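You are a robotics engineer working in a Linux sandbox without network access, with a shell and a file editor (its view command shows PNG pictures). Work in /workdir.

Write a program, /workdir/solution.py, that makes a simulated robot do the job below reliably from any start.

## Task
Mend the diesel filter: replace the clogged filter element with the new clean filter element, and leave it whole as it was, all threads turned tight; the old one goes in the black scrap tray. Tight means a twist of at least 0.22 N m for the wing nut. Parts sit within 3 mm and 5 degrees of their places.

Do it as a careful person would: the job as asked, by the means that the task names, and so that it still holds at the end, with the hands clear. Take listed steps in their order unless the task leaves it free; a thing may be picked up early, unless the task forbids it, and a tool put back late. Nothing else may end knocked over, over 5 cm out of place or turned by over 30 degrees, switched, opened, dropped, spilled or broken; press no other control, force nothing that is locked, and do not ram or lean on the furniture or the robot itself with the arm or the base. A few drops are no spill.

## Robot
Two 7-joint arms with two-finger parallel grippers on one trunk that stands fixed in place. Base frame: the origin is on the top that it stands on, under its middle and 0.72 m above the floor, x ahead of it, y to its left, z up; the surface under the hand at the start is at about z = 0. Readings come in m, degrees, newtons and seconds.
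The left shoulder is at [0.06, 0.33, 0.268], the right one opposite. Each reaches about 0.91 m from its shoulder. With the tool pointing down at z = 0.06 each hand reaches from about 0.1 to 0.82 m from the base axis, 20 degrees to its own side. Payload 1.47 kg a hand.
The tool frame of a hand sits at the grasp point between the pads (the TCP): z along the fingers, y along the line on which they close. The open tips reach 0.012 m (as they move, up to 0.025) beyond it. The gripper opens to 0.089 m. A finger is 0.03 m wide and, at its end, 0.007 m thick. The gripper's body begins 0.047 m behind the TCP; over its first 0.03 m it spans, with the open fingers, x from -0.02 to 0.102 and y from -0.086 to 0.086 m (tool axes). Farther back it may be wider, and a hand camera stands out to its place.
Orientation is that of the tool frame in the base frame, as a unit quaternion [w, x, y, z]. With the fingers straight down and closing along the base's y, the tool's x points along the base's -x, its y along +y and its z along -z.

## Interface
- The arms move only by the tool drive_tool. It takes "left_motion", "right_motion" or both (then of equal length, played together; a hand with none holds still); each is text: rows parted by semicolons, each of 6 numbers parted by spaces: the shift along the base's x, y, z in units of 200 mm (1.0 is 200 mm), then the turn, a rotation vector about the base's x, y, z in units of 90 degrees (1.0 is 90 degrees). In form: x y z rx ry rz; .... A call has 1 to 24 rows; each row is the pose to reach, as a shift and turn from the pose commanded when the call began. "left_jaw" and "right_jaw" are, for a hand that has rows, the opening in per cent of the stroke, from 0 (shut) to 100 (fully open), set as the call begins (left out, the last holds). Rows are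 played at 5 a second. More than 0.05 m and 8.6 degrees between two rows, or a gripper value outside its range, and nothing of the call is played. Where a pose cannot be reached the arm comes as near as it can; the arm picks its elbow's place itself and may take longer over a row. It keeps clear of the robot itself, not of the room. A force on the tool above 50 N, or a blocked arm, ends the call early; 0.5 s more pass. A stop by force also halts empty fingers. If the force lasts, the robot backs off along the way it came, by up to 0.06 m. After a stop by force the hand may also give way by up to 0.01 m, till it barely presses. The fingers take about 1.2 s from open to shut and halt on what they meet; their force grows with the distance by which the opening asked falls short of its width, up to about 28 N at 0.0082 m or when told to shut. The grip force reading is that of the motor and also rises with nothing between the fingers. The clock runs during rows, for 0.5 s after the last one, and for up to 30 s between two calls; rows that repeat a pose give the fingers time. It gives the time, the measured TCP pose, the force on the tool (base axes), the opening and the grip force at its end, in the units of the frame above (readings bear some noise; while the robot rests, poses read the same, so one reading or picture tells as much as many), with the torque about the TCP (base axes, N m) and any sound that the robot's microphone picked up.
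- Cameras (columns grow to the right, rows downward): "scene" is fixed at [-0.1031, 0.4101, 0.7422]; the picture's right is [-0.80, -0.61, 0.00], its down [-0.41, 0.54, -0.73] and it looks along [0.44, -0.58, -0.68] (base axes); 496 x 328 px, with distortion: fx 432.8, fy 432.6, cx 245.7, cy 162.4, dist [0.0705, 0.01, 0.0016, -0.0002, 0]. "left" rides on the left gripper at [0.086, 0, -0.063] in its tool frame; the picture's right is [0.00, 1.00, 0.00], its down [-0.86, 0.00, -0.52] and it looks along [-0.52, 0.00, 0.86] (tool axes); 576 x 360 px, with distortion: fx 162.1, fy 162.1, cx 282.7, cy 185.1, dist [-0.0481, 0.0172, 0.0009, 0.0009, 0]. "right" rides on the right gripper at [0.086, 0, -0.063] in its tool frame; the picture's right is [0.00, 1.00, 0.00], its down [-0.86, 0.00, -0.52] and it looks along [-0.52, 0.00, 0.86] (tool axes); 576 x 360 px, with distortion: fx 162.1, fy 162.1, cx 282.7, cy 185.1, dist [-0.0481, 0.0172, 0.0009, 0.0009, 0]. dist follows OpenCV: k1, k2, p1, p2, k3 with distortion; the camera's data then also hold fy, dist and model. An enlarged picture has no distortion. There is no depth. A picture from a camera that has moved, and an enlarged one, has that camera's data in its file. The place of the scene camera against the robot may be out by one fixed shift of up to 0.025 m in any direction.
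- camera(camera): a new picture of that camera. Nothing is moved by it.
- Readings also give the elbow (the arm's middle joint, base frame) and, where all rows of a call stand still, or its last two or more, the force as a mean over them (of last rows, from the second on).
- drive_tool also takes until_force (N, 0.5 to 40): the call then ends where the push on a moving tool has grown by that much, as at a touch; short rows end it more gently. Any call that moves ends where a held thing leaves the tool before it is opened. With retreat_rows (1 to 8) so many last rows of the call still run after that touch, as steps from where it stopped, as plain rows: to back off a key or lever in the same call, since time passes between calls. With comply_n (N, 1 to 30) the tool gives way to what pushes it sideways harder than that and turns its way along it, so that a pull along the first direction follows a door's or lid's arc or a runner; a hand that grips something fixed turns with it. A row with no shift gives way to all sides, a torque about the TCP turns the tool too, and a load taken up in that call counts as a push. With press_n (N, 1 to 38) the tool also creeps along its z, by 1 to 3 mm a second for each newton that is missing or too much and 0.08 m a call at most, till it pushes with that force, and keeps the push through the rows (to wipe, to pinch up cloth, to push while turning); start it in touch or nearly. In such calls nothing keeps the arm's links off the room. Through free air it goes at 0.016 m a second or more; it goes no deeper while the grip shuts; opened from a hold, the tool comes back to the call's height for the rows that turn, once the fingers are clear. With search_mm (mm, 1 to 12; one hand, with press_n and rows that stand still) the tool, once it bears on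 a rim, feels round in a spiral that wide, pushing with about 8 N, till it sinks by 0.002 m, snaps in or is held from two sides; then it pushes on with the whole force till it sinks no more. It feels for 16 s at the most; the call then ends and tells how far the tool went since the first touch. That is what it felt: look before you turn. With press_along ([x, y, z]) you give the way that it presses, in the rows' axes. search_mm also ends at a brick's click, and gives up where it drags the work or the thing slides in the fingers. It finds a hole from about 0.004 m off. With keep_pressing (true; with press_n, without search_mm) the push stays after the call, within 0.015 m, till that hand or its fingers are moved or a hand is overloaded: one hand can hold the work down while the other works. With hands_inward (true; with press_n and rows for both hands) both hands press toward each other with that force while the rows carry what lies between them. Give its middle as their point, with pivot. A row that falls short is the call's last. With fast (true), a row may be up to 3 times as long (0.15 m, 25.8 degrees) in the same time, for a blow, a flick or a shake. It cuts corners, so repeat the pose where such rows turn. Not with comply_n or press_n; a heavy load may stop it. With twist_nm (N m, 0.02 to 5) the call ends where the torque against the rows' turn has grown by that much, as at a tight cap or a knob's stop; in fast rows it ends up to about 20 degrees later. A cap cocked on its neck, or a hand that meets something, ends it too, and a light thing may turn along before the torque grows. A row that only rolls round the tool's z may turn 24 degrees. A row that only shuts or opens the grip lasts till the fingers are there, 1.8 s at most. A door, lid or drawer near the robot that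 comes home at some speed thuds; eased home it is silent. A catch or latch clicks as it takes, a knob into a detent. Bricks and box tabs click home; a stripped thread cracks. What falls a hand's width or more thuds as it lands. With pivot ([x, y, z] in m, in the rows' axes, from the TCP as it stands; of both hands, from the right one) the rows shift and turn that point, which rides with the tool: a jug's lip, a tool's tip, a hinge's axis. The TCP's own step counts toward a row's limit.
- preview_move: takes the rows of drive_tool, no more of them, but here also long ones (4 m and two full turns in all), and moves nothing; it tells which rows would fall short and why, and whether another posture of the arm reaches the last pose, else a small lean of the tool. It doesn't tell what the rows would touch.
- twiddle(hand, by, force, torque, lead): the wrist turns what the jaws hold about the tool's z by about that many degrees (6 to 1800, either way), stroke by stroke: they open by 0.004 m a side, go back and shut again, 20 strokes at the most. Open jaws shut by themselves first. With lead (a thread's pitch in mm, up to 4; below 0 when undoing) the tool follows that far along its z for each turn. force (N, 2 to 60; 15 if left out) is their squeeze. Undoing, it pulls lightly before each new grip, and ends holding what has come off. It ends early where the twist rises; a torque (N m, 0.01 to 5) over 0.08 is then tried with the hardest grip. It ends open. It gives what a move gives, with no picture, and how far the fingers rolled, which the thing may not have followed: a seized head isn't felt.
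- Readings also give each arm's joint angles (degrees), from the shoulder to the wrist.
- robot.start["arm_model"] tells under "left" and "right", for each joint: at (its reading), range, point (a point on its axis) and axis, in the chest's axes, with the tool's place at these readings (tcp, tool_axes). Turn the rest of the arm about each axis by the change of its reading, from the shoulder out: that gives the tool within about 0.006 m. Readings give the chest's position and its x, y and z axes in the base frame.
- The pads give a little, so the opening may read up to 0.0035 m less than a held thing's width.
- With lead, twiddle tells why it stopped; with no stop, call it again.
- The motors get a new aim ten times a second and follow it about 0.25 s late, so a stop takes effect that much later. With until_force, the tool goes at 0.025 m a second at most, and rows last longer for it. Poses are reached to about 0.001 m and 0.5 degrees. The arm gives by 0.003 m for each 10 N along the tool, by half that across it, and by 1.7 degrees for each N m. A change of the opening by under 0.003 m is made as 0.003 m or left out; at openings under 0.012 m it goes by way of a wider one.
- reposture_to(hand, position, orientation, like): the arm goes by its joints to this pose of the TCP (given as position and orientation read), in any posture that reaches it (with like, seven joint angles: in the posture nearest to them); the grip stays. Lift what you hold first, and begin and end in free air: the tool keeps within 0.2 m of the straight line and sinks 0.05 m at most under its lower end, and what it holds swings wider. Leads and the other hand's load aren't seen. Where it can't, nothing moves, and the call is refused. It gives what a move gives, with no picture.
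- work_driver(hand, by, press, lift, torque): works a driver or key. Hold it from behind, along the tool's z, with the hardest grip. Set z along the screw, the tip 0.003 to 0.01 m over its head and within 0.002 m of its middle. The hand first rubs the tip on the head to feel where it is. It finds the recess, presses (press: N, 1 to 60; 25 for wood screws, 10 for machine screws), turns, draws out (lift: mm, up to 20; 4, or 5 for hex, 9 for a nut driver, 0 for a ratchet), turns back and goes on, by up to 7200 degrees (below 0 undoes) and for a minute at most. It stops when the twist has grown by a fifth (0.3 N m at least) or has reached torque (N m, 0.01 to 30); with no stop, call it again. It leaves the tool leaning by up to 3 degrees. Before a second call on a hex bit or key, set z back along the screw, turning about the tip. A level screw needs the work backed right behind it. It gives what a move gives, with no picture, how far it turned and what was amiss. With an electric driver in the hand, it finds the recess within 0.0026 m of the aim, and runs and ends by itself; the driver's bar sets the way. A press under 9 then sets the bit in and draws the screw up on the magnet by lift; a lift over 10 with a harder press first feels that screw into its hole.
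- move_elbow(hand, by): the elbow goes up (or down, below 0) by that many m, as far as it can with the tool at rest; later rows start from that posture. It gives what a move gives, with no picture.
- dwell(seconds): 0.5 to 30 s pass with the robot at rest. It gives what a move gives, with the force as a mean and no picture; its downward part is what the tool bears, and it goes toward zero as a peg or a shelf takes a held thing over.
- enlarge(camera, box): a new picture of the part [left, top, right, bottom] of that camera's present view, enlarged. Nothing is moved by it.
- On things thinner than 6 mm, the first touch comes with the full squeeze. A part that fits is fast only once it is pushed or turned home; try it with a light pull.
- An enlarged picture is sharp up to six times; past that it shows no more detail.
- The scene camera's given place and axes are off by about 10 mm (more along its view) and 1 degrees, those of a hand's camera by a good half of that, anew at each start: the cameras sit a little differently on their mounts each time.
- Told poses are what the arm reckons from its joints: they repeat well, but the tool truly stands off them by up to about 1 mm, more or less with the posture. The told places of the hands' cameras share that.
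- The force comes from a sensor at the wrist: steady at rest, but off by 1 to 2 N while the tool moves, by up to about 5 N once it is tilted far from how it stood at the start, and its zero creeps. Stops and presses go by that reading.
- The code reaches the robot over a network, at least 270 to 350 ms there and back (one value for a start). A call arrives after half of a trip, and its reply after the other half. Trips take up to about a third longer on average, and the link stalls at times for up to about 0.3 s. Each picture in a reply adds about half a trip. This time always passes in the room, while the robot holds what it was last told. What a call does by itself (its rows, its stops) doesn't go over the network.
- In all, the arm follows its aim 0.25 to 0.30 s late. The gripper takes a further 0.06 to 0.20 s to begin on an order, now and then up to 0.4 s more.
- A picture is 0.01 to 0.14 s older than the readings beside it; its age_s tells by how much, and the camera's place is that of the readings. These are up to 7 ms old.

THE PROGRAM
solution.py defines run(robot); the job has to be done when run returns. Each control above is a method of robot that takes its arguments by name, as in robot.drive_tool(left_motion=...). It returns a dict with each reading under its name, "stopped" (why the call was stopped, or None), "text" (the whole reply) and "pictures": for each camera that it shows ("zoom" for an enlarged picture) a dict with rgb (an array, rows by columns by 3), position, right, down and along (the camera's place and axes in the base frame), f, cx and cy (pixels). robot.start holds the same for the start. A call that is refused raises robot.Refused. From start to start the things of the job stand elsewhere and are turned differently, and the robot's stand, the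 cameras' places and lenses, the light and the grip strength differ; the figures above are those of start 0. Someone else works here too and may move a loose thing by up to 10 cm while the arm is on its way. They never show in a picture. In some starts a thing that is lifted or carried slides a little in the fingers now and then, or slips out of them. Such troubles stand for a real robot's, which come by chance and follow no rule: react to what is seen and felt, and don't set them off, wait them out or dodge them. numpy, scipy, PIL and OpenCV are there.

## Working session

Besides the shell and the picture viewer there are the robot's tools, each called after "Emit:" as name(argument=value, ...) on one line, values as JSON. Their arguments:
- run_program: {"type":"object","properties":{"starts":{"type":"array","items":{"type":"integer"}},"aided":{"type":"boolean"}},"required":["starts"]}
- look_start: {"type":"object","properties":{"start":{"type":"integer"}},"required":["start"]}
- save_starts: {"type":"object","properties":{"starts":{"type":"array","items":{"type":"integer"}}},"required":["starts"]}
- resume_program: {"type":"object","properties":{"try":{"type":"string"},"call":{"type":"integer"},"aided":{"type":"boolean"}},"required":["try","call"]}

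Start 0 reads:
clock: 0.0
left_position: [0.3557, 0.1638, 0.398]
left_orientation: [0.0, 0.0, 1.0, 0.0]
left_contact_force: [0.1, 0.0, 0.1]
left_torque: [0.0, 0.01, 0.0]
left_finger_gap: 0.0888
left_grip_force: 0.1
left_joint angles: [75.5, -31.4, -31.5, 112.4, -15.8, 94.9, -133.4]
left_elbow: [0.0579, 0.448, 0.542]
right_position: [0.3644, -0.1436, 0.3962]
right_orientation: [0.0, -0.001, 1.0, 0.0]
right_contact_force: [0.1, -0.1, 0.1]
right_torque: [0.02, 0.01, 0.0]
right_finger_gap: 0.0888
right_grip_force: 0.0
right_joint angles: [61.7, -24.2, -22.4, 110.7, -9.0, 91.9, -139.2]
right_elbow: [0.0419, -0.4059, 0.555]
chest position: [0.0001, -0.0001, 0.268]
chest axes: [[1.0, 0.0004, 0.0], [-0.0004, 1.0, 0.0], [0.0, 0.0, 1.0]]
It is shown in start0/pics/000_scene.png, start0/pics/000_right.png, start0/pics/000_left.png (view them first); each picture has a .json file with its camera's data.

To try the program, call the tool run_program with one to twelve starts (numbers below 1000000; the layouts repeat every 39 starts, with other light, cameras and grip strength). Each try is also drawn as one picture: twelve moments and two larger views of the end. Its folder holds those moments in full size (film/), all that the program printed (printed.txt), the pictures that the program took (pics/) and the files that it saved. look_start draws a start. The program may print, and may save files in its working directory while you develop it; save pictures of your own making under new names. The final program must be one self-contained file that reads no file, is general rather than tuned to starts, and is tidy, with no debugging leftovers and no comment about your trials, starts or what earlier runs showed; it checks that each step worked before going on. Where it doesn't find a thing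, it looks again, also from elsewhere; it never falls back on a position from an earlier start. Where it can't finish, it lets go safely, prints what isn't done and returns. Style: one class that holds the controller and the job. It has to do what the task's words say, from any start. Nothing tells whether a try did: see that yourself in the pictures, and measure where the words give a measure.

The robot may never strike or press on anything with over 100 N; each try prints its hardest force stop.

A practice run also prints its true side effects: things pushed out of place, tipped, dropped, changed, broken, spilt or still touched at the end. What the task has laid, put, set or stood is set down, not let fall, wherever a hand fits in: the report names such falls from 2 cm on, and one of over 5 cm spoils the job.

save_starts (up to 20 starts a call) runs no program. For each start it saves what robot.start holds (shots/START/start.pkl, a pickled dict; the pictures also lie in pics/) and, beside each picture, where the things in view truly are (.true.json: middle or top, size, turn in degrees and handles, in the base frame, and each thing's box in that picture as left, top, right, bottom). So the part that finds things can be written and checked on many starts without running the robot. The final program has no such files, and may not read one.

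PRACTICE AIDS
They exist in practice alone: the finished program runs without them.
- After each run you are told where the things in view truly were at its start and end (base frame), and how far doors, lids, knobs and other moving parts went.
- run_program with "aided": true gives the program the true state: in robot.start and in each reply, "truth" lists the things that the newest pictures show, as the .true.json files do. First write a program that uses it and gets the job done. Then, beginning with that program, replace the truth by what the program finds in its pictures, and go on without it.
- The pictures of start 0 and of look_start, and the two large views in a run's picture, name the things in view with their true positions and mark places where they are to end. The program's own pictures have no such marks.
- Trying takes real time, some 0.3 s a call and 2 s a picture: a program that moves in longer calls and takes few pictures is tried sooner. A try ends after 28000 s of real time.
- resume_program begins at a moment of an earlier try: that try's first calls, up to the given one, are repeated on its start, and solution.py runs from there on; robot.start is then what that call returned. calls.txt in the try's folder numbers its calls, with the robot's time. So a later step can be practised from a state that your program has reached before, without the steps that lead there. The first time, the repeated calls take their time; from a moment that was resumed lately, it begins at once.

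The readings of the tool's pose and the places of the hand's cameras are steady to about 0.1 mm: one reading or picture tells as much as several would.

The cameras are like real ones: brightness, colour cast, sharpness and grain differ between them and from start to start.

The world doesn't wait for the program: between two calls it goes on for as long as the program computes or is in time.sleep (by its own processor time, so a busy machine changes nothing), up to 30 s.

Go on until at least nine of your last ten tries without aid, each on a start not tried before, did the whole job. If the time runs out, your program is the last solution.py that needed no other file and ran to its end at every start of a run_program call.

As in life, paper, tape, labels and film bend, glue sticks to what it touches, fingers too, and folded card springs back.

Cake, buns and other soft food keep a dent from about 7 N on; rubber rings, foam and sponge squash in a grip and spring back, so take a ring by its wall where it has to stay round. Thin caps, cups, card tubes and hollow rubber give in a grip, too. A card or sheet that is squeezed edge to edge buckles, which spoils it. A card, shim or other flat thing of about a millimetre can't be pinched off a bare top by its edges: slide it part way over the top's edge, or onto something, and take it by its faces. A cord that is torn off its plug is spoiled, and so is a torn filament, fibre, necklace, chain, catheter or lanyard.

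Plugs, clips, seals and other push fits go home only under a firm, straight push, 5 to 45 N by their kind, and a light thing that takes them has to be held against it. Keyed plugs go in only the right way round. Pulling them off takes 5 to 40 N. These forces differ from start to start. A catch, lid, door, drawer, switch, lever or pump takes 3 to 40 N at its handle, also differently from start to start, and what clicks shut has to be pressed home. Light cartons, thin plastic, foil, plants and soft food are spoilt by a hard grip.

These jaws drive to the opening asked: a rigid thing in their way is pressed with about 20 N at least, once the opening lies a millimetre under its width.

```bash
cd /workdir; ls -laR . | head -50; cat start0/pics/*.json; nproc; free -g; python3 -V
```

```text
.:
total 16
drwxr-xr-x  4 agent agent 4096 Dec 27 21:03 .
drwxr-xr-x 22 root  root  4096 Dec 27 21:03 ..
drwxr-xr-x  2 agent agent 4096 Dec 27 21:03 pics
drwxr-xr-x  3 agent agent 4096 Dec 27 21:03 start0

./pics:
total 8
drwxr-xr-x 2 agent agent 4096 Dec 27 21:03 .
drwxr-xr-x 4 agent agent 4096 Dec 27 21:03 ..

./start0:
total 12
drwxr-xr-x 3 agent agent 4096 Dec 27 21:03 .
drwxr-xr-x 4 agent agent 4096 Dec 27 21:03 ..
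drwxr-xr-x 2 agent agent 4096 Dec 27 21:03 pics

./start0/pics:
total 792
drwxr-xr-x 2 agent agent   4096 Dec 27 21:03 .
drwxr-xr-x 3 agent agent   4096 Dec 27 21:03 ..
-rw-r--r-- 1 agent agent    271 Jan  1  1970 000_left.json
-rw-r--r-- 1 agent agent 321396 Jan  1  1970 000_left.png
-rw-r--r-- 1 agent agent    270 Jan  1  1970 000_right.json
-rw-r--r-- 1 agent agent 237946 Jan  1  1970 000_right.png
-rw-r--r-- 1 agent agent    275 Jan  1  1970 000_scene.json
-rw-r--r-- 1 agent agent 223301 Jan  1  1970 000_scene.png
{"position": [0.269, 0.1635, 0.4609], "right": [-0.0001, 1.0, 0.002], "down": [0.8563, -0.001, 0.5166], "along": [0.5166, 0.0017, -0.8563], "f": 162.1, "cx": 282.7, "cy": 185.1, "fy": 162.1, "dist": [-0.0481, 0.0172, 0.0009, 0.0009, 0], "model": "radial", "age_s": 0.093}{"position": [0.278, -0.1432, 0.4584], "right": [-0.0002, 1.0, 0.001], "down": [0.8559, -0.0003, 0.517], "along": [0.517, 0.001, -0.8559], "f": 162.1, "cx": 282.7, "cy": 185.1, "fy": 162.1, "dist": [-0.0481, 0.0172, 0.0009, 0.0009, 0], "model": "radial", "age_s": 0.103}{"position": [-0.1031, 0.4101, 0.7422], "right": [-0.7958, -0.6056, 0.0], "down": [-0.4112, 0.5404, -0.7341], "along": [0.4446, -0.5842, -0.679], "f": 432.8, "cx": 245.7, "cy": 162.4, "fy": 432.6, "dist": [0.0705, 0.01, 0.0016, -0.0002, 0], "model": "radial", "age_s": 0.078}2
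               total        used        free      shared  buff/cache   available
Mem:               3           0           3           0           0           3
Swap:              0           0           0
Python 3.13.15
```

View /workdir/start0/pics/000_scene.png

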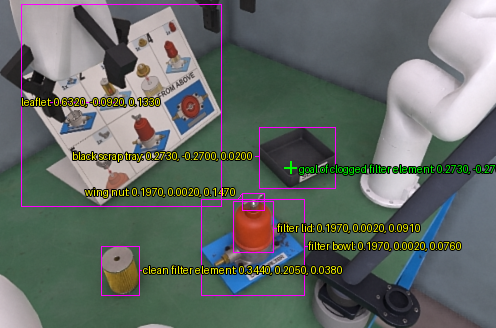

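View /workdir/start0/pics/000_left.png

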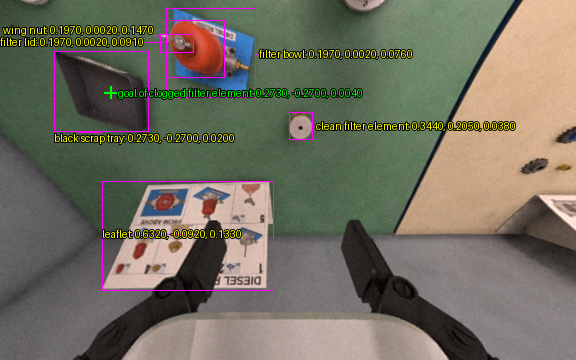

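View /workdir/start0/pics/000_right.png

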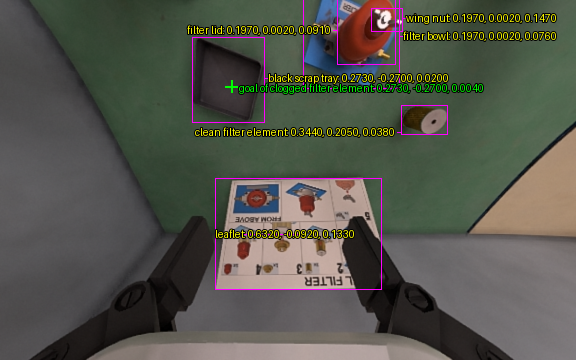

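Emit:
save_starts(starts=[0,1,2,3,4,5,6,7,8,9,10,11,12,13,14,15,16,17,18,19])

```text
shots/0: start.pkl, pics/000_scene.true.json, pics/000_right.true.json, pics/000_left.true.json
shots/1: start.pkl, pics/000_scene.true.json, pics/000_right.true.json, pics/000_left.true.json
shots/2: start.pkl, pics/000_scene.true.json, pics/000_right.true.json, pics/000_left.true.json
shots/3: start.pkl, pics/000_scene.true.json, pics/000_right.true.json, pics/000_left.true.json
shots/4: start.pkl, pics/000_scene.true.json, pics/000_right.true.json, pics/000_left.true.json
shots/5: start.pkl, pics/000_scene.true.json, pics/000_right.true.json, pics/000_left.true.json
shots/6: start.pkl, pics/000_scene.true.json, pics/000_right.true.json, pics/000_left.true.json
shots/7: start.pkl, pics/000_scene.true.json, pics/000_right.true.json, pics/000_left.true.json
shots/8: start.pkl, pics/000_scene.true.json, pics/000_right.true.json, pics/000_left.true.json
shots/9: start.pkl, pics/000_scene.true.json, pics/000_right.true.json, pics/000_left.true.json
shots/10: start.pkl, pics/000_scene.true.json, pics/000_right.true.json, pics/000_left.true.json
shots/11: start.pkl, pics/000_scene.true.json, pics/000_right.true.json, pics/000_left.true.json
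shots/12: start.pkl, pics/000_scene.true.json, pics/000_right.true.json, pics/000_left.true.json
shots/13: start.pkl, pics/000_scene.true.json, pics/000_right.true.json, pics/000_left.true.json
shots/14: start.pkl, pics/000_scene.true.json, pics/000_right.true.json, pics/000_left.true.json
shots/15: start.pkl, pics/000_scene.true.json, pics/000_right.true.json, pics/000_left.true.json
shots/16: start.pkl, pics/000_scene.true.json, pics/000_right.true.json, pics/000_left.true.json
shots/17: start.pkl, pics/000_scene.true.json, pics/000_right.true.json, pics/000_left.true.json
shots/18: start.pkl, pics/000_scene.true.json, pics/000_right.true.json, pics/000_left.true.json
shots/19: start.pkl, pics/000_scene.true.json, pics/000_right.true.json, pics/000_left.true.json
```

```bash
cd /workdir; ls shots shots/0 pics | head -80; cat shots/0/*.true.json 2>/dev/null | head -150; pip list 2>/dev/null
```

```text
pics:

shots:
0
1
10
11
12
13
14
15
16
17
18
19
2
3
4
5
6
7
8
9

shots/0:
pics
start.pkl
```

```bash
cd /workdir; ls shots/0/pics; cat shots/0/pics/000_scene.true.json; python3 -c "
import pickle
s=pickle.load(open('shots/0/start.pkl','rb'))
for k,v in s.items():
    if k=='pictures':
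        for c,p in v.items(): print(c,{a:(b if a!='rgb' else b.shape) for a,b in p.items()})
    else: print(k,repr(v))
"; python3 -c "
import numpy, scipy, cv2, PIL
print(numpy.__version__, scipy.__version__, cv2.__version__, PIL.__version__)
"; python3 -c "import matplotlib" ; python3 -c "import sklearn"; python3 -c "import torch"
```

```text
000_left.json
000_left.png
000_left.true.json
000_right.json
000_right.png
000_right.true.json
000_scene.json
000_scene.png
000_scene.true.json
{"time_s": 0.0, "things": [{"name": "filter bowl", "centre": [0.197, 0.002, 0.076], "size": [0.176, 0.12, 0.152], "yaw": -107.0, "tilt": 0, "foot_top_z": [0.0, 0.152], "box": [201, 199, 304, 295]}, {"name": "clean filter element", "centre": [0.344, 0.205, 0.038], "size": [0.054, 0.054, 0.075], "yaw": 158.0, "tilt": 0, "foot_top_z": [0.0, 0.075], "box": [101, 246, 139, 295]}, {"name": "filter lid", "centre": [0.197, 0.002, 0.091], "size": [0.075, 0.075, 0.089], "yaw": -107.0, "tilt": 0, "foot_top_z": [0.046, 0.135], "box": [233, 201, 273, 252]}, {"name": "wing nut", "centre": [0.197, 0.002, 0.147], "size": [0.046, 0.018, 0.023], "yaw": -107.0, "tilt": 0, "foot_top_z": [0.135, 0.158], "box": [242, 193, 264, 210]}, {"name": "scrap", "top": [0.273, -0.27, 0.004], "size": [0.134, 0.124], "yaw": -109.0}, {"name": "leaflet", "centre": [0.632, -0.092, 0.133], "size": [0.42, 0.193, 0.265], "yaw": -88.0, "tilt": 0, "foot_top_z": [0.0, 0.265], "box": [21, 4, 221, 206]}, {"name": "black scrap tray", "centre": [0.273, -0.27, 0.02], "size": [0.14, 0.13, 0.04], "yaw": -109.0, "tilt": 0, "foot_top_z": [0.0, 0.04], "box": [259, 127, 335, 188]}]}stopped None
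text 'clock: 0.0\nleft_position: [0.3557, 0.1638, 0.398]\nleft_orientation: [0.0, 0.0, 1.0, 0.0]\nleft_contact_force: [0.1, 0.0, 0.1]\nleft_torque: [0.0, 0.01, 0.0]\nleft_finger_gap: 0.0888\nleft_grip_force: 0.1\nleft_joint angles: [75.5, -31.4, -31.5, 112.4, -15.8, 94.9, -133.4]\nleft_elbow: [0.0579, 0.448, 0.542]\nright_position: [0.3644, -0.1436, 0.3962]\nright_orientation: [0.0, -0.001, 1.0, 0.0]\nright_contact_force: [0.1, -0.1, 0.1]\nright_torque: [0.02, 0.01, 0.0]\nright_finger_gap: 0.0888\nright_grip_force: 0.0\nright_joint angles: [61.7, -24.2, -22.4, 110.7, -9.0, 91.9, -139.2]\nright_elbow: [0.0419, -0.4059, 0.555]\nchest position: [0.0001, -0.0001, 0.268]\nchest axes: [[1.0, 0.0004, 0.0], [-0.0004, 1.0, 0.0], [0.0, 0.0, 1.0]]'
clock 0.0
left_position [0.3557, 0.1638, 0.398]
left_orientation [0.0, 0.0, 1.0, 0.0]
left_contact_force [0.1, 0.0, 0.1]
left_torque [0.0, 0.01, 0.0]
left_finger_gap 0.0888
left_grip_force 0.1
left_joint angles [75.5, -31.4, -31.5, 112.4, -15.8, 94.9, -133.4]
left_elbow [0.0579, 0.448, 0.542]
right_position [0.3644, -0.1436, 0.3962]
right_orientation [0.0, -0.001, 1.0, 0.0]
right_contact_force [0.1, -0.1, 0.1]
right_torque [0.02, 0.01, 0.0]
right_finger_gap 0.0888
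right_grip_force 0.0
right_joint angles [61.7, -24.2, -22.4, 110.7, -9.0, 91.9, -139.2]
right_elbow [0.0419, -0.4059, 0.555]
chest position [0.0001, -0.0001, 0.268]
chest axes [[1.0, 0.0004, 0.0], [-0.0004, 1.0, 0.0], [0.0, 0.0, 1.0]]
scene {'position': array([-0.1031,  0.4101,  0.7422]), 'right': array([-0.7958, -0.6056,  0.    ]), 'down': array([-0.4112,  0.5404, -0.7341]), 'along': array([ 0.4446, -0.5842, -0.679 ]), 'f': 432.8, 'cx': 245.7, 'cy': 162.4, 'fy': 432.6, 'dist': array([ 0.0705,  0.01  ,  0.0016, -0.0002,  0.    ]), 'model': 'radial', 'age_s': 0.078, 'rgb': (328, 496, 3)}
right {'position': array([ 0.278 , -0.1432,  0.4584]), 'right': array([-2.e-04,  1.e+00,  1.e-03]), 'down': array([ 8.559e-01, -3.000e-04,  5.170e-01]), 'along': array([ 0.517 ,  0.001 , -0.8559]), 'f': 162.1, 'cx': 282.7, 'cy': 185.1, 'fy': 162.1, 'dist': array([-0.0481,  0.0172,  0.0009,  0.0009,  0.    ]), 'model': 'radial', 'age_s': 0.103, 'rgb': (360, 576, 3)}
left {'position': array([0.269 , 0.1635, 0.4609]), 'right': array([-1.e-04,  1.e+00,  2.e-03]), 'down': array([ 0.8563, -0.001 ,  0.5166]), 'along': array([ 0.5166,  0.0017, -0.8563]), 'f': 162.1, 'cx': 282.7, 'cy': 185.1, 'fy': 162.1, 'dist': array([-0.0481,  0.0172,  0.0009,  0.0009,  0.    ]), 'model': 'radial', 'age_s': 0.093, 'rgb': (360, 576, 3)}
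arm_model {'left': {'at': [75.49, -31.37, -31.45, 112.44, -15.82, 94.87, -133.43], 'range': [[-175.0, 175.0], [-116.0, 118.0], [-175.0, 175.0], [-3.0, 181.0], [-175.0, 175.0], [-95.0, 178.0], [-175.0, 175.0]], 'point': [[0.06, 0.33, 0.0], [0.06, 0.33, 0.0], [0.0218, 0.4777, 0.2502], [0.0579, 0.4475, 0.2735], [0.3036, 0.2189, 0.3768], [0.3036, 0.2189, 0.3768], [0.3559, 0.1637, 0.2797]], 'axis': [[0.0, 0.0, -1.0], [0.9681, 0.2505, 0.0], [0.1304, -0.504, -0.8538], [0.7142, 0.645, -0.2716], [-0.6854, 0.7233, -0.0845], [0.7259, 0.6878, -0.0001], [0.0003, -0.0002, 1.0]], 'slides': [False, False, False, False, False, False, False], 'tcp': [0.3558, 0.1638, 0.13], 'tool_axes': [[-1.0, -0.0005, 0.0003], [-0.0005, 1.0, 0.0002], [-0.0003, 0.0002, -1.0]]}, 'right': {'at': [61.74, -24.23, -22.43, 110.66, -9.04, 91.9, -139.22], 'range': [[-175.0, 175.0], [-116.0, 118.0], [-175.0, 175.0], [-3.0, 181.0], [-175.0, 175.0], [-95.0, 178.0], [-175.0, 175.0]], 'point': [[0.06, -0.33, 0.0], [0.06, -0.33, 0.0], [0.0031, -0.4359, 0.2672], [0.0417, -0.4064, 0.2871], [0.3067, -0.1935, 0.375], [0.3067, -0.1935, 0.375], [0.3643, -0.1439, 0.278]], 'axis': [[0.0, 0.0, 1.0], [-0.8808, 0.4734, 0.0], [-0.1943, -0.3615, 0.9119], [-0.6495, 0.744, 0.1566], [0.7564, 0.6533, 0.0333], [-0.6536, 0.7568, -0.0004], [0.0003, -0.0002, -1.0]], 'slides': [False, False, False, False, False, False, False], 'tcp': [0.3643, -0.1439, 0.1282], 'tool_axes': [[-1.0, -0.0006, -0.0003], [-0.0006, 1.0, -0.0002], [0.0003, -0.0002, -1.0]]}}
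2.3.5 1.16.1 4.12.0 12.3.0Traceback (most recent call last):
  File "<string>", line 1, in <module>
    import matplotlib
ModuleNotFoundError: No module named 'matplotlib'
Traceback (most recent call last):
  File "<string>", line 1, in <module>
    import sklearn
ModuleNotFoundError: No module named 'sklearn'
Traceback (most recent call last):
  File "<string>", line 1, in <module>
    import torch
ModuleNotFoundError: No module named 'torch'
```

Emit:
save_starts(starts=[20,21,22,23,24,25,26,27,28,29,30,31,32,33,34,35,36,37,38])

```text
shots/20: start.pkl, pics/000_scene.true.json, pics/000_right.true.json, pics/000_left.true.json
shots/21: start.pkl, pics/000_scene.true.json, pics/000_right.true.json, pics/000_left.true.json
shots/22: start.pkl, pics/000_scene.true.json, pics/000_right.true.json, pics/000_left.true.json
shots/23: start.pkl, pics/000_scene.true.json, pics/000_right.true.json, pics/000_left.true.json
shots/24: start.pkl, pics/000_scene.true.json, pics/000_right.true.json, pics/000_left.true.json
shots/25: start.pkl, pics/000_scene.true.json, pics/000_right.true.json, pics/000_left.true.json
shots/26: start.pkl, pics/000_scene.true.json, pics/000_right.true.json, pics/000_left.true.json
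shots/27: start.pkl, pics/000_scene.true.json, pics/000_right.true.json, pics/000_left.true.json
shots/28: start.pkl, pics/000_scene.true.json, pics/000_right.true.json, pics/000_left.true.json
shots/29: start.pkl, pics/000_scene.true.json, pics/000_right.true.json, pics/000_left.true.json
shots/30: start.pkl, pics/000_scene.true.json, pics/000_right.true.json, pics/000_left.true.json
shots/31: start.pkl, pics/000_scene.true.json, pics/000_right.true.json, pics/000_left.true.json
shots/32: start.pkl, pics/000_scene.true.json, pics/000_right.true.json, pics/000_left.true.json
shots/33: start.pkl, pics/000_scene.true.json, pics/000_right.true.json, pics/000_left.true.json
shots/34: start.pkl, pics/000_scene.true.json, pics/000_right.true.json, pics/000_left.true.json
shots/35: start.pkl, pics/000_scene.true.json, pics/000_right.true.json, pics/000_left.true.json
shots/36: start.pkl, pics/000_scene.true.json, pics/000_right.true.json, pics/000_left.true.json
shots/37: start.pkl, pics/000_scene.true.json, pics/000_right.true.json, pics/000_left.true.json
shots/38: start.pkl, pics/000_scene.true.json, pics/000_right.true.json, pics/000_left.true.json
```

```bash
cd /workdir; mkdir -p dev; cat > dev/layouts.py <<'E'
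import json,pickle,numpy as np,cv2
for s in range(39):
    th={}
    for c in ('scene','left','right'):
        for t in json.load(open(f'shots/{s}/pics/000_{c}.true.json'))['things']:
            th[t['name']]=t
    st=pickle.load(open(f'shots/{s}/start.pkl','rb'))
    def f(n):
        t=th.get(n)
        return 'none' if t is None else '%.3f %.3f %.3f y%4d'%(*t['centre'],t['yaw'])
    print(s,'| bowl',f('filter bowl'),'| nut',f('wing nut')[-11:],'| new',f('clean filter element'),'| tray',f('black scrap tray'),'| leaf',f('leaflet'), [n for n in th if n not in ('filter bowl','wing nut','clean filter element','black scrap tray','leaflet','scrap','filter lid')])
for s in range(39):
    th={}
    for c in ('scene','left','right'):
        for t in json.load(open(f'shots/{s}/pics/000_{c}.true.json'))['things']:
            th[t['name']]=t
    st=pickle.load(open(f'shots/{s}/start.pkl','rb'))
    print(s,[th[n]['size'] for n in ('filter bowl','filter lid','wing nut','clean filter element','black scrap tray')], st['left_position'],st['right_position'],st['pictures']['scene']['position'],st['chest position'])
ims=[cv2.imread(f'shots/{s}/pics/000_scene.png') for s in range(39)]
print(set(i.shape for i in ims))
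for k in range(0,39,12):
    sub=[cv2.resize(i,(496,328)) for i in ims[k:k+12]]
    while len(sub)<12: sub.append(np.zeros_like(sub[0]))
    cv2.imwrite(f'dev/scenes{k}.png',np.vstack([np.hstack(sub[r*3:r*3+3]) for r in range(4)]))
E
python3 dev/layouts.py
```

```text
0 | bowl 0.197 0.002 0.076 y-107 | nut 0.147 y-107 | new 0.344 0.205 0.038 y 158 | tray 0.273 -0.270 0.020 y-109 | leaf 0.632 -0.092 0.133 y -88 []
1 | bowl 0.332 -0.250 0.076 y -54 | nut 0.147 y -54 | new 0.052 -0.139 0.038 y  26 | tray 0.483 -0.424 0.020 y -29 | leaf 0.511 -0.021 0.133 y -29 []
2 | bowl 0.135 -0.161 0.076 y-150 | nut 0.147 y-150 | new 0.088 0.077 0.038 y-137 | tray 0.258 -0.456 0.020 y -94 | leaf 0.512 -0.275 0.133 y-104 []
3 | bowl 0.196 -0.031 0.076 y-140 | nut 0.147 y-140 | new 0.286 0.177 0.038 y -66 | tray 0.249 -0.294 0.020 y -85 | leaf 0.623 -0.004 0.133 y -75 []
4 | bowl 0.162 0.014 0.076 y-106 | nut 0.147 y-106 | new 0.347 0.088 0.038 y -55 | tray 0.369 -0.241 0.020 y -99 | leaf 0.630 0.038 0.133 y-106 []
5 | bowl 0.196 -0.139 0.076 y -92 | nut 0.147 y -92 | new 0.215 0.030 0.038 y -29 | tray 0.319 -0.341 0.020 y -60 | leaf 0.586 -0.134 0.133 y -76 []
6 | bowl 0.240 -0.246 0.076 y-132 | nut 0.147 y-132 | new 0.176 -0.020 0.038 y -93 | tray 0.265 -0.462 0.020 y -88 | leaf 0.559 -0.102 0.133 y-108 []
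7 | bowl 0.236 -0.167 0.076 y  -5 | nut 0.147 y  -5 | new 0.196 0.006 0.038 y  75 | tray 0.325 -0.495 0.020 y-119 | leaf 0.583 -0.311 0.133 y-106 []
8 | bowl 0.195 0.075 0.076 y -64 | nut 0.147 y -64 | new 0.370 0.116 0.038 y 147 | tray 0.222 -0.180 0.020 y -60 | leaf 0.588 0.024 0.133 y-109 []
9 | bowl 0.177 0.005 0.076 y -70 | nut 0.147 y -70 | new 0.095 0.185 0.038 y -51 | tray none | leaf 0.486 0.144 0.133 y -80 []
10 | bowl 0.178 -0.041 0.076 y -82 | nut 0.147 y -82 | new 0.267 0.150 0.038 y-166 | tray 0.230 -0.233 0.020 y -80 | leaf 0.551 -0.128 0.133 y -93 []
11 | bowl 0.212 -0.012 0.076 y -74 | nut 0.147 y -74 | new 0.161 0.148 0.038 y -39 | tray 0.241 -0.246 0.020 y -59 | leaf 0.555 -0.101 0.133 y -89 []
12 | bowl 0.165 -0.179 0.076 y -35 | nut 0.147 y -35 | new 0.102 -0.019 0.038 y 140 | tray 0.329 -0.362 0.020 y -85 | leaf 0.500 -0.053 0.133 y -48 []
13 | bowl 0.229 -0.253 0.076 y -61 | nut 0.147 y -61 | new 0.347 -0.135 0.038 y -58 | tray 0.467 -0.313 0.020 y -54 | leaf 0.532 -0.014 0.133 y -25 []
14 | bowl 0.277 0.112 0.076 y-146 | nut 0.147 y-146 | new 0.187 0.334 0.038 y -49 | tray none | leaf 0.551 -0.018 0.133 y -77 []
15 | bowl 0.171 -0.006 0.076 y-134 | nut 0.147 y-134 | new 0.335 0.150 0.038 y   2 | tray 0.254 -0.297 0.020 y -94 | leaf 0.571 0.079 0.133 y -96 []
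16 | bowl 0.291 -0.255 0.076 y-135 | nut 0.147 y-135 | new 0.221 -0.080 0.038 y-107 | tray 0.236 -0.474 0.020 y -81 | leaf 0.629 -0.318 0.133 y -95 []
17 | bowl 0.148 -0.150 0.076 y-116 | nut 0.147 y-116 | new 0.302 -0.233 0.038 y  44 | tray 0.278 -0.417 0.020 y-102 | leaf 0.612 -0.118 0.133 y -81 []
18 | bowl 0.203 0.105 0.076 y-126 | nut 0.147 y-126 | new 0.224 0.304 0.038 y -35 | tray 0.174 -0.114 0.020 y -97 | leaf 0.523 -0.075 0.133 y-108 []
19 | bowl 0.252 -0.278 0.076 y -44 | nut 0.147 y -44 | new 0.269 -0.060 0.038 y-133 | tray 0.448 -0.471 0.020 y -53 | leaf 0.563 -0.041 0.133 y -65 []
20 | bowl 0.283 -0.200 0.076 y -58 | nut 0.147 y -58 | new 0.167 0.046 0.038 y-154 | tray 0.234 -0.411 0.020 y-104 | leaf 0.582 -0.097 0.133 y -76 []
21 | bowl 0.181 -0.020 0.076 y -89 | nut 0.147 y -89 | new 0.199 0.153 0.038 y 100 | tray 0.252 -0.232 0.020 y-118 | leaf 0.517 -0.095 0.133 y -73 []
22 | bowl 0.162 -0.008 0.076 y -84 | nut 0.147 y -84 | new 0.138 0.195 0.038 y 124 | tray 0.198 -0.220 0.020 y -74 | leaf 0.520 -0.039 0.133 y-111 []
23 | bowl 0.327 -0.162 0.076 y -43 | nut 0.147 y -43 | new 0.209 -0.241 0.038 y  20 | tray 0.377 -0.480 0.020 y -17 | leaf 0.514 0.013 0.133 y -34 []
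24 | bowl 0.219 0.043 0.076 y-167 | nut 0.147 y-167 | new 0.219 0.327 0.038 y-176 | tray 0.164 -0.153 0.020 y-112 | leaf 0.496 0.110 0.133 y -72 []
25 | bowl 0.224 -0.175 0.076 y -45 | nut 0.147 y -45 | new 0.147 0.006 0.038 y 156 | tray 0.235 -0.391 0.020 y-109 | leaf none []
26 | bowl 0.170 0.161 0.076 y -66 | nut 0.147 y -66 | new 0.404 0.101 0.038 y -62 | tray 0.170 -0.063 0.020 y -94 | leaf 0.657 0.098 0.133 y -93 []
27 | bowl 0.222 0.057 0.076 y-105 | nut 0.147 y-105 | new 0.215 0.264 0.038 y  47 | tray none | leaf 0.502 0.131 0.133 y -89 []
28 | bowl 0.364 -0.197 0.076 y -96 | nut 0.147 y -96 | new 0.095 -0.048 0.038 y 116 | tray 0.297 -0.403 0.020 y -45 | leaf 0.572 -0.046 0.133 y -35 []
29 | bowl 0.221 0.056 0.076 y-108 | nut 0.147 y-108 | new 0.406 0.138 0.038 y  87 | tray none | leaf 0.692 -0.115 0.133 y -89 []
30 | bowl 0.206 0.011 0.076 y -63 | nut 0.147 y -63 | new 0.045 0.125 0.038 y  -1 | tray 0.254 -0.271 0.020 y -99 | leaf 0.513 -0.068 0.133 y -75 []
31 | bowl 0.192 -0.072 0.076 y -46 | nut 0.147 y -46 | new 0.110 0.129 0.038 y  69 | tray 0.257 -0.304 0.020 y -52 | leaf 0.527 -0.154 0.133 y-106 []
32 | bowl 0.196 0.085 0.076 y-117 | nut 0.147 y-117 | new 0.290 0.338 0.038 y-174 | tray none | leaf 0.590 -0.094 0.133 y -99 []
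33 | bowl 0.187 0.046 0.076 y -85 | nut 0.147 y -85 | new 0.202 0.232 0.038 y 149 | tray 0.196 -0.168 0.020 y -50 | leaf 0.510 -0.089 0.133 y -84 []
34 | bowl 0.328 -0.187 0.076 y -22 | nut 0.147 y -22 | new 0.258 0.038 0.038 y -70 | tray 0.433 -0.387 0.020 y -63 | leaf 0.539 -0.065 0.133 y -50 []
35 | bowl 0.234 0.049 0.076 y-164 | nut 0.147 y-164 | new 0.256 0.238 0.038 y -69 | tray 0.198 -0.203 0.020 y -70 | leaf 0.568 -0.045 0.133 y-107 []
36 | bowl 0.260 -0.084 0.076 y  14 | nut 0.147 y  14 | new 0.171 0.045 0.038 y 155 | tray 0.369 -0.273 0.020 y -74 | leaf 0.563 0.142 0.133 y -45 []
37 | bowl 0.204 -0.149 0.076 y -77 | nut 0.147 y -77 | new 0.191 0.049 0.038 y  26 | tray 0.224 -0.369 0.020 y -92 | leaf 0.529 -0.156 0.133 y -91 []
38 | bowl 0.178 -0.032 0.076 y-115 | nut 0.147 y-115 | new 0.194 0.156 0.038 y -51 | tray 0.245 -0.286 0.020 y-118 | leaf 0.505 -0.030 0.133 y -87 []
0 [[0.176, 0.12, 0.152], [0.075, 0.075, 0.089], [0.046, 0.018, 0.023], [0.054, 0.054, 0.075], [0.14, 0.13, 0.04]] [0.3557, 0.1638, 0.398] [0.3644, -0.1436, 0.3962] [-0.1031  0.4101  0.7422] [0.0001, -0.0001, 0.268]
1 [[0.176, 0.12, 0.152], [0.075, 0.075, 0.089], [0.046, 0.018, 0.023], [0.054, 0.054, 0.075], [0.14, 0.13, 0.04]] [0.3145, -0.0629, 0.4066] [0.3603, -0.5296, 0.3317] [-0.4809 -0.2754  0.4312] [0.0001, 0.0, 0.2681]
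2 [[0.176, 0.12, 0.152], [0.075, 0.075, 0.089], [0.046, 0.018, 0.023], [0.054, 0.054, 0.075], [0.14, 0.13, 0.04]] [0.3152, -0.0561, 0.3993] [0.3517, -0.5353, 0.3961] [-0.3993 -0.6547  0.6966] [-0.0, -0.0, 0.2678]
3 [[0.176, 0.12, 0.152], [0.075, 0.075, 0.089], [0.046, 0.018, 0.023], [0.054, 0.054, 0.075], [0.14, 0.13, 0.04]] [0.3176, 0.04, 0.389] [0.3379, -0.1982, 0.3832] [-0.2799  0.2204  0.6963] [0.0001, 0.0, 0.268]
4 [[0.176, 0.12, 0.152], [0.075, 0.075, 0.089], [0.046, 0.018, 0.023], [0.054, 0.054, 0.075], [0.14, 0.13, 0.04]] [0.3678, 0.1346, 0.358] [0.3414, -0.1916, 0.3816] [-0.2309 -0.425   0.7979] [0.0, -0.0, 0.268]
5 [[0.176, 0.12, 0.152], [0.075, 0.075, 0.089], [0.046, 0.018, 0.023], [0.054, 0.054, 0.075], [0.14, 0.13, 0.04]] [0.3923, -0.0029, 0.3941] [0.4316, -0.4913, 0.413] [-0.1439  0.1853  0.7948] [0.0, 0.0, 0.2679]
6 [[0.176, 0.12, 0.152], [0.075, 0.075, 0.089], [0.046, 0.018, 0.023], [0.054, 0.054, 0.075], [0.14, 0.13, 0.04]] [0.3911, -0.0184, 0.3812] [0.4029, -0.4673, 0.3794] [0.2411 0.4622 0.6877] [0.0001, 0.0001, 0.2679]
7 [[0.176, 0.12, 0.152], [0.075, 0.075, 0.089], [0.046, 0.018, 0.023], [0.054, 0.054, 0.075], [0.14, 0.13, 0.04]] [0.4623, -0.0205, 0.3116] [0.3659, -0.3867, 0.4019] [0.016  0.3271 0.7837] [-0.0, -0.0, 0.2678]
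8 [[0.176, 0.12, 0.152], [0.075, 0.075, 0.089], [0.046, 0.018, 0.023], [0.054, 0.054, 0.075], [0.14, 0.13, 0.04]] [0.3798, 0.2663, 0.3259] [0.3171, -0.0473, 0.3886] [-0.1709 -0.2511  0.8223] [0.0, 0.0001, 0.2679]Traceback (most recent call last):
  File "/workdir/dev/layouts.py", line 18, in <module>
    print(s,[th[n]['size'] for n in ('filter bowl','filter lid','wing nut','clean filter element','black scrap tray')], st['left_position'],st['right_position'],st['pictures']['scene']['position'],st['chest position'])
             ~~^^^
KeyError: 'black scrap tray'
```

```bash
cd /workdir; sed -i "s/\[th\[n\]\['size'\] for n in ('filter bowl','filter lid','wing nut','clean filter element','black scrap tray')\]/[th[n]['size'] for n in ('filter bowl','clean filter element','black scrap tray') if n in th]/" dev/layouts.py; python3 dev/layouts.py | tail -40
```

```text
0 [[0.176, 0.12, 0.152], [0.054, 0.054, 0.075], [0.14, 0.13, 0.04]] [0.3557, 0.1638, 0.398] [0.3644, -0.1436, 0.3962] [-0.1031  0.4101  0.7422] [0.0001, -0.0001, 0.268]
1 [[0.176, 0.12, 0.152], [0.054, 0.054, 0.075], [0.14, 0.13, 0.04]] [0.3145, -0.0629, 0.4066] [0.3603, -0.5296, 0.3317] [-0.4809 -0.2754  0.4312] [0.0001, 0.0, 0.2681]
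2 [[0.176, 0.12, 0.152], [0.054, 0.054, 0.075], [0.14, 0.13, 0.04]] [0.3152, -0.0561, 0.3993] [0.3517, -0.5353, 0.3961] [-0.3993 -0.6547  0.6966] [-0.0, -0.0, 0.2678]
3 [[0.176, 0.12, 0.152], [0.054, 0.054, 0.075], [0.14, 0.13, 0.04]] [0.3176, 0.04, 0.389] [0.3379, -0.1982, 0.3832] [-0.2799  0.2204  0.6963] [0.0001, 0.0, 0.268]
4 [[0.176, 0.12, 0.152], [0.054, 0.054, 0.075], [0.14, 0.13, 0.04]] [0.3678, 0.1346, 0.358] [0.3414, -0.1916, 0.3816] [-0.2309 -0.425   0.7979] [0.0, -0.0, 0.268]
5 [[0.176, 0.12, 0.152], [0.054, 0.054, 0.075], [0.14, 0.13, 0.04]] [0.3923, -0.0029, 0.3941] [0.4316, -0.4913, 0.413] [-0.1439  0.1853  0.7948] [0.0, 0.0, 0.2679]
6 [[0.176, 0.12, 0.152], [0.054, 0.054, 0.075], [0.14, 0.13, 0.04]] [0.3911, -0.0184, 0.3812] [0.4029, -0.4673, 0.3794] [0.2411 0.4622 0.6877] [0.0001, 0.0001, 0.2679]
7 [[0.176, 0.12, 0.152], [0.054, 0.054, 0.075], [0.14, 0.13, 0.04]] [0.4623, -0.0205, 0.3116] [0.3659, -0.3867, 0.4019] [0.016  0.3271 0.7837] [-0.0, -0.0, 0.2678]
8 [[0.176, 0.12, 0.152], [0.054, 0.054, 0.075], [0.14, 0.13, 0.04]] [0.3798, 0.2663, 0.3259] [0.3171, -0.0473, 0.3886] [-0.1709 -0.2511  0.8223] [0.0, 0.0001, 0.2679]
9 [[0.176, 0.12, 0.152], [0.054, 0.054, 0.075]] [0.3681, 0.1334, 0.4014] [0.5497, -0.3301, 0.3573] [-1.1405  1.0407  1.4983] [-0.0001, -0.0001, 0.2679]
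10 [[0.176, 0.12, 0.152], [0.054, 0.054, 0.075], [0.14, 0.13, 0.04]] [0.3186, 0.0346, 0.4067] [0.367, -0.2813, 0.38] [-0.1699 -0.4925  0.7387] [-0.0, -0.0001, 0.2678]
11 [[0.176, 0.12, 0.152], [0.054, 0.054, 0.075], [0.14, 0.13, 0.04]] [0.3838, 0.0787, 0.3907] [0.3407, -0.1937, 0.3389] [ 0.0476 -0.0681  0.9552] [-0.0, 0.0, 0.268]
12 [[0.176, 0.12, 0.152], [0.054, 0.054, 0.075], [0.14, 0.13, 0.04]] [0.3194, -0.026, 0.4141] [0.3825, -0.5443, 0.3237] [-0.3691 -0.0381  0.5837] [-0.0001, 0.0001, 0.2681]
13 [[0.176, 0.12, 0.152], [0.054, 0.054, 0.075], [0.14, 0.13, 0.04]] [0.4631, -0.0021, 0.3435] [0.3793, -0.4407, 0.3384] [ 0.2828 -0.4094  0.931 ] [-0.0, -0.0, 0.268]
14 [[0.176, 0.12, 0.152], [0.054, 0.054, 0.075]] [0.3557, 0.4196, 0.3355] [0.4626, 0.0172, 0.3284] [ 0.0506 -0.0605  1.0087] [0.0001, 0.0, 0.2681]
15 [[0.176, 0.12, 0.152], [0.054, 0.054, 0.075], [0.14, 0.13, 0.04]] [0.3685, 0.1331, 0.3369] [0.3375, -0.1997, 0.3809] [ 0.0141 -0.0118  1.0198] [-0.0001, -0.0, 0.2679]
16 [[0.176, 0.12, 0.152], [0.054, 0.054, 0.075], [0.14, 0.13, 0.04]] [0.317, -0.0478, 0.4089] [0.394, -0.4379, 0.3617] [-0.1708  0.2197  0.6185] [-0.0002, -0.0, 0.2679]
17 [[0.176, 0.12, 0.152], [0.054, 0.054, 0.075], [0.14, 0.13, 0.04]] [0.3885, -0.0483, 0.3129] [0.4084, -0.4291, 0.31] [-0.2986  0.2185  0.6058] [0.0, -0.0001, 0.2682]
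18 [[0.176, 0.12, 0.152], [0.054, 0.054, 0.075], [0.14, 0.13, 0.04]] [0.3913, 0.4326, 0.4027] [0.3914, 0.0213, 0.3781] [-0.2244 -0.113   0.8656] [0.0002, -0.0, 0.2678]
19 [[0.176, 0.12, 0.152], [0.054, 0.054, 0.075], [0.14, 0.13, 0.04]] [0.3173, -0.0455, 0.391] [0.4042, -0.4474, 0.3752] [ 0.2234 -0.855   0.7259] [0.0001, 0.0, 0.2679]
20 [[0.176, 0.12, 0.152], [0.054, 0.054, 0.075], [0.14, 0.13, 0.04]] [0.3852, -0.0678, 0.3442] [0.3504, -0.5127, 0.3249] [-0.2002  0.1975  0.6944] [-0.0001, 0.0001, 0.268]
21 [[0.176, 0.12, 0.152], [0.054, 0.054, 0.075], [0.14, 0.13, 0.04]] [0.3719, 0.1229, 0.3635] [0.3369, -0.1996, 0.346] [-0.5276  0.4179  0.8812] [0.0001, 0.0003, 0.2681]
22 [[0.176, 0.12, 0.152], [0.054, 0.054, 0.075], [0.14, 0.13, 0.04]] [0.3683, 0.1363, 0.3275] [0.414, -0.2069, 0.3171] [-0.3684 -0.4114  1.1422] [-0.0001, 0.0, 0.268]
23 [[0.176, 0.12, 0.152], [0.054, 0.054, 0.075], [0.14, 0.13, 0.04]] [0.3171, -0.0457, 0.4089] [0.3838, -0.4083, 0.3938] [ 0.133  -0.5136  1.3189] [0.0001, 0.0001, 0.2679]
24 [[0.176, 0.12, 0.152], [0.054, 0.054, 0.075], [0.14, 0.13, 0.04]] [0.3326, 0.2071, 0.4055] [0.3175, -0.0435, 0.3743] [-0.0142 -0.1567  0.9493] [0.0, -0.0002, 0.2679]
25 [[0.176, 0.12, 0.152], [0.054, 0.054, 0.075], [0.14, 0.13, 0.04]] [0.317, -0.0453, 0.3928] [0.3406, -0.4207, 0.3882] [ 0.1361 -0.209   1.0552] [0.0001, 0.0002, 0.268]
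26 [[0.176, 0.12, 0.152], [0.054, 0.054, 0.075], [0.14, 0.13, 0.04]] [0.3571, 0.5321, 0.3368] [0.3916, 0.0006, 0.387] [0.     0.0096 0.9694] [-0.0, 0.0, 0.2679]
27 [[0.176, 0.12, 0.152], [0.054, 0.054, 0.075]] [0.3447, 0.3083, 0.4096] [0.5495, -0.3303, 0.3572] [-0.0842 -0.1688  1.095 ] [0.0001, 0.0001, 0.2681]
28 [[0.176, 0.12, 0.152], [0.054, 0.054, 0.075], [0.14, 0.13, 0.04]] [0.391, -0.0237, 0.3737] [0.3913, -0.4415, 0.3125] [-0.9081 -0.3728  0.5376] [0.0, -0.0, 0.268]
29 [[0.176, 0.12, 0.152], [0.054, 0.054, 0.075]] [0.3274, 0.2133, 0.3685] [0.5105, -0.0864, 0.3343] [0.024 0.099 0.969] [-0.0, -0.0, 0.2679]
30 [[0.176, 0.12, 0.152], [0.054, 0.054, 0.075], [0.14, 0.13, 0.04]] [0.3738, 0.117, 0.3609] [0.3585, -0.1562, 0.3602] [-0.1485  0.3153  0.8053] [-0.0, -0.0002, 0.2678]
31 [[0.176, 0.12, 0.152], [0.054, 0.054, 0.075], [0.14, 0.13, 0.04]] [0.4619, -0.0261, 0.3557] [0.4275, -0.4354, 0.3468] [0.2127 0.6307 0.5931] [-0.0001, -0.0, 0.2679]
32 [[0.176, 0.12, 0.152], [0.054, 0.054, 0.075]] [0.372, 0.4646, 0.3921] [0.4631, -0.0147, 0.3711] [-0.293  -0.2829  0.8035] [-0.0001, -0.0, 0.2681]
33 [[0.176, 0.12, 0.152], [0.054, 0.054, 0.075], [0.14, 0.13, 0.04]] [0.3339, 0.2051, 0.3946] [0.3781, -0.1017, 0.3138] [-0.0606  0.1717  0.9367] [0.0001, 0.0, 0.268]
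34 [[0.176, 0.12, 0.152], [0.054, 0.054, 0.075], [0.14, 0.13, 0.04]] [0.384, -0.0762, 0.3377] [0.3236, -0.377, 0.3588] [-0.3679 -0.0572  1.0479] [0.0, 0.0001, 0.2681]
35 [[0.176, 0.12, 0.152], [0.054, 0.054, 0.075], [0.14, 0.13, 0.04]] [0.3705, 0.278, 0.3545] [0.3878, -0.0561, 0.3084] [0.192  0.6711 0.6221] [0.0002, -0.0001, 0.268]
36 [[0.176, 0.12, 0.152], [0.054, 0.054, 0.075], [0.14, 0.13, 0.04]] [0.4624, -0.0146, 0.3379] [0.4154, -0.4211, 0.3441] [-0.657   0.0943  0.7202] [-0.0, -0.0001, 0.2679]
37 [[0.176, 0.12, 0.152], [0.054, 0.054, 0.075], [0.14, 0.13, 0.04]] [0.3158, -0.0541, 0.4019] [0.3869, -0.4448, 0.4077] [-0.1673  0.2445  0.7849] [0.0002, 0.0, 0.2681]
38 [[0.176, 0.12, 0.152], [0.054, 0.054, 0.075], [0.14, 0.13, 0.04]] [0.5279, 0.0848, 0.3485] [0.3263, -0.2172, 0.3933] [-0.1163  0.2815  0.8016] [0.0, 0.0001, 0.268]
{(328, 496, 3)}
```

View /workdir/dev/scenes0.png

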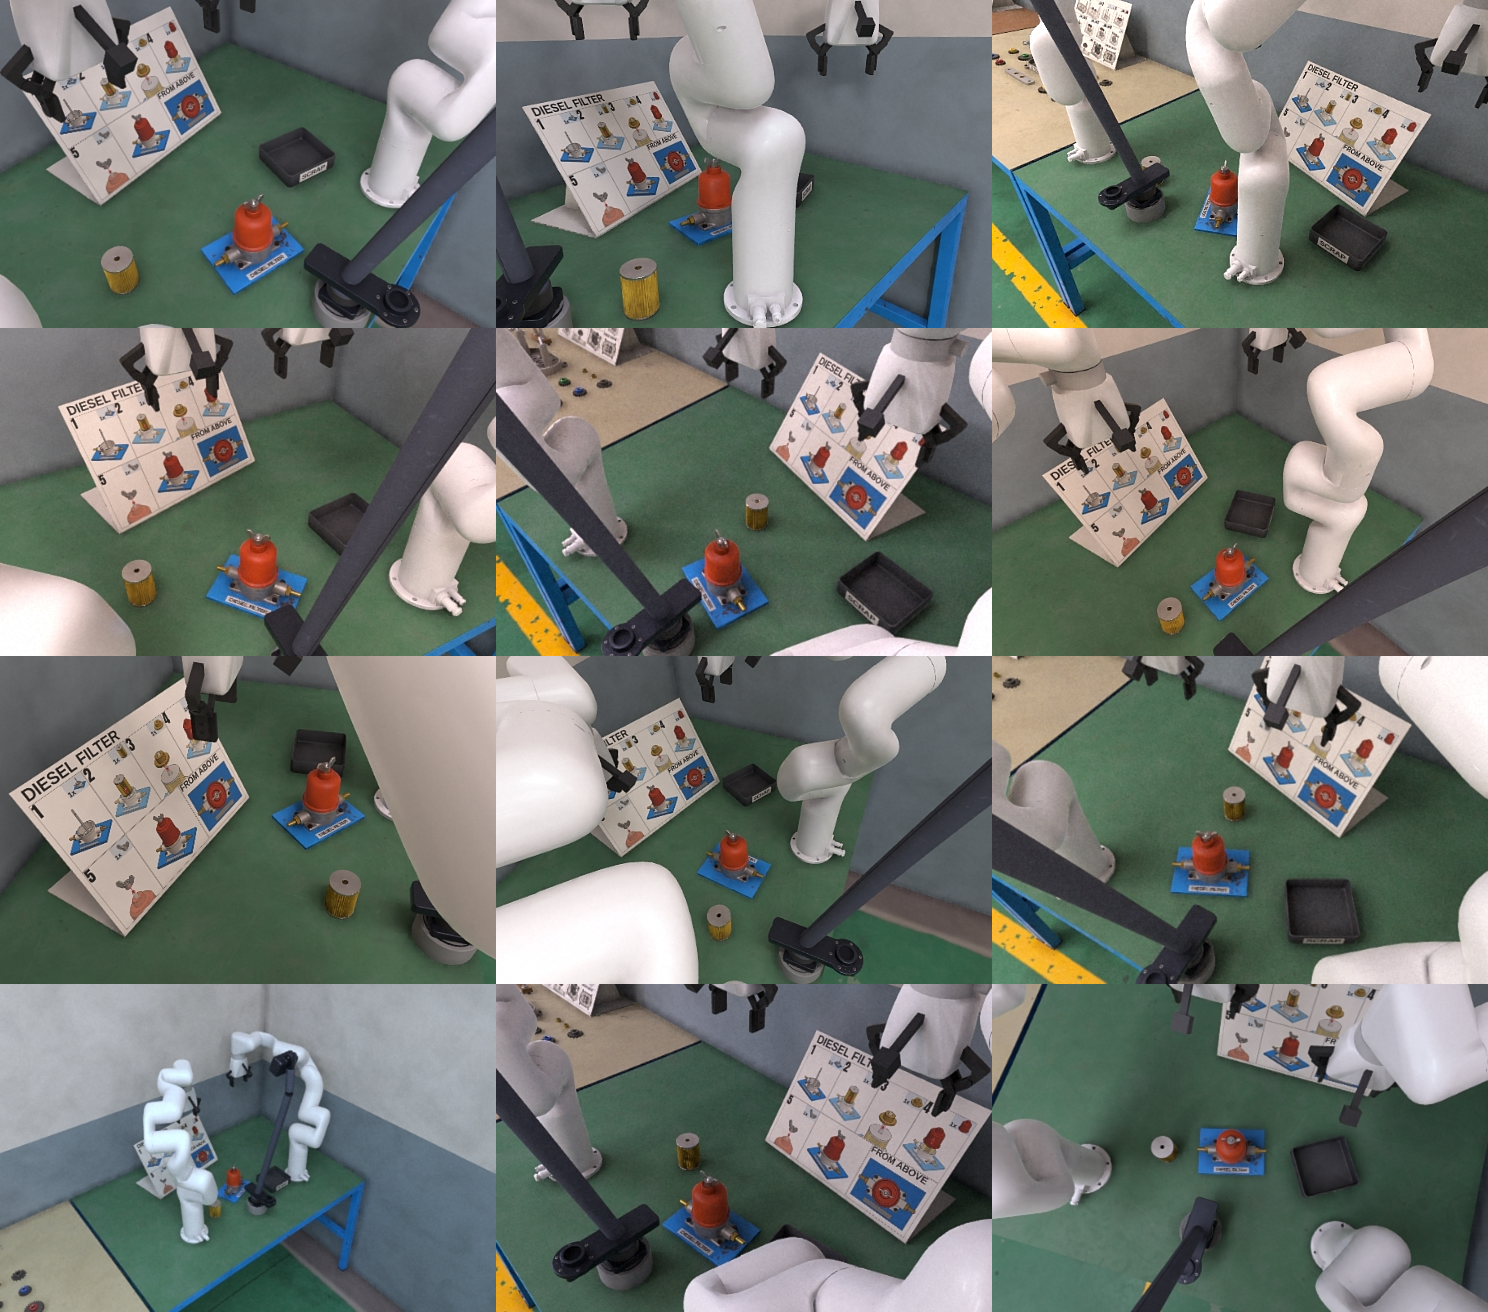

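```bash
cd /workdir; cat > solution.py <<'E'
def run(robot):
    r=robot.enlarge(camera="scene", box=[0,30,260,290]); print(r['text'])
    for b in ([20,130,110,210],[90,90,170,170],[150,50,230,130],[80,200,160,280],[130,140,210,220],[180,100,260,180],[270,90,370,200],[310,200,380,280],[300,95,350,135]):
        r=robot.enlarge(camera="scene", box=b)
    print({k:v for k,v in r['pictures']['zoom'].items() if k!='rgb'}, r['pictures']['zoom']['rgb'].shape)
    print(r.keys())
    print(robot.start.get('truth'))
E
```

```text
(no output)
```

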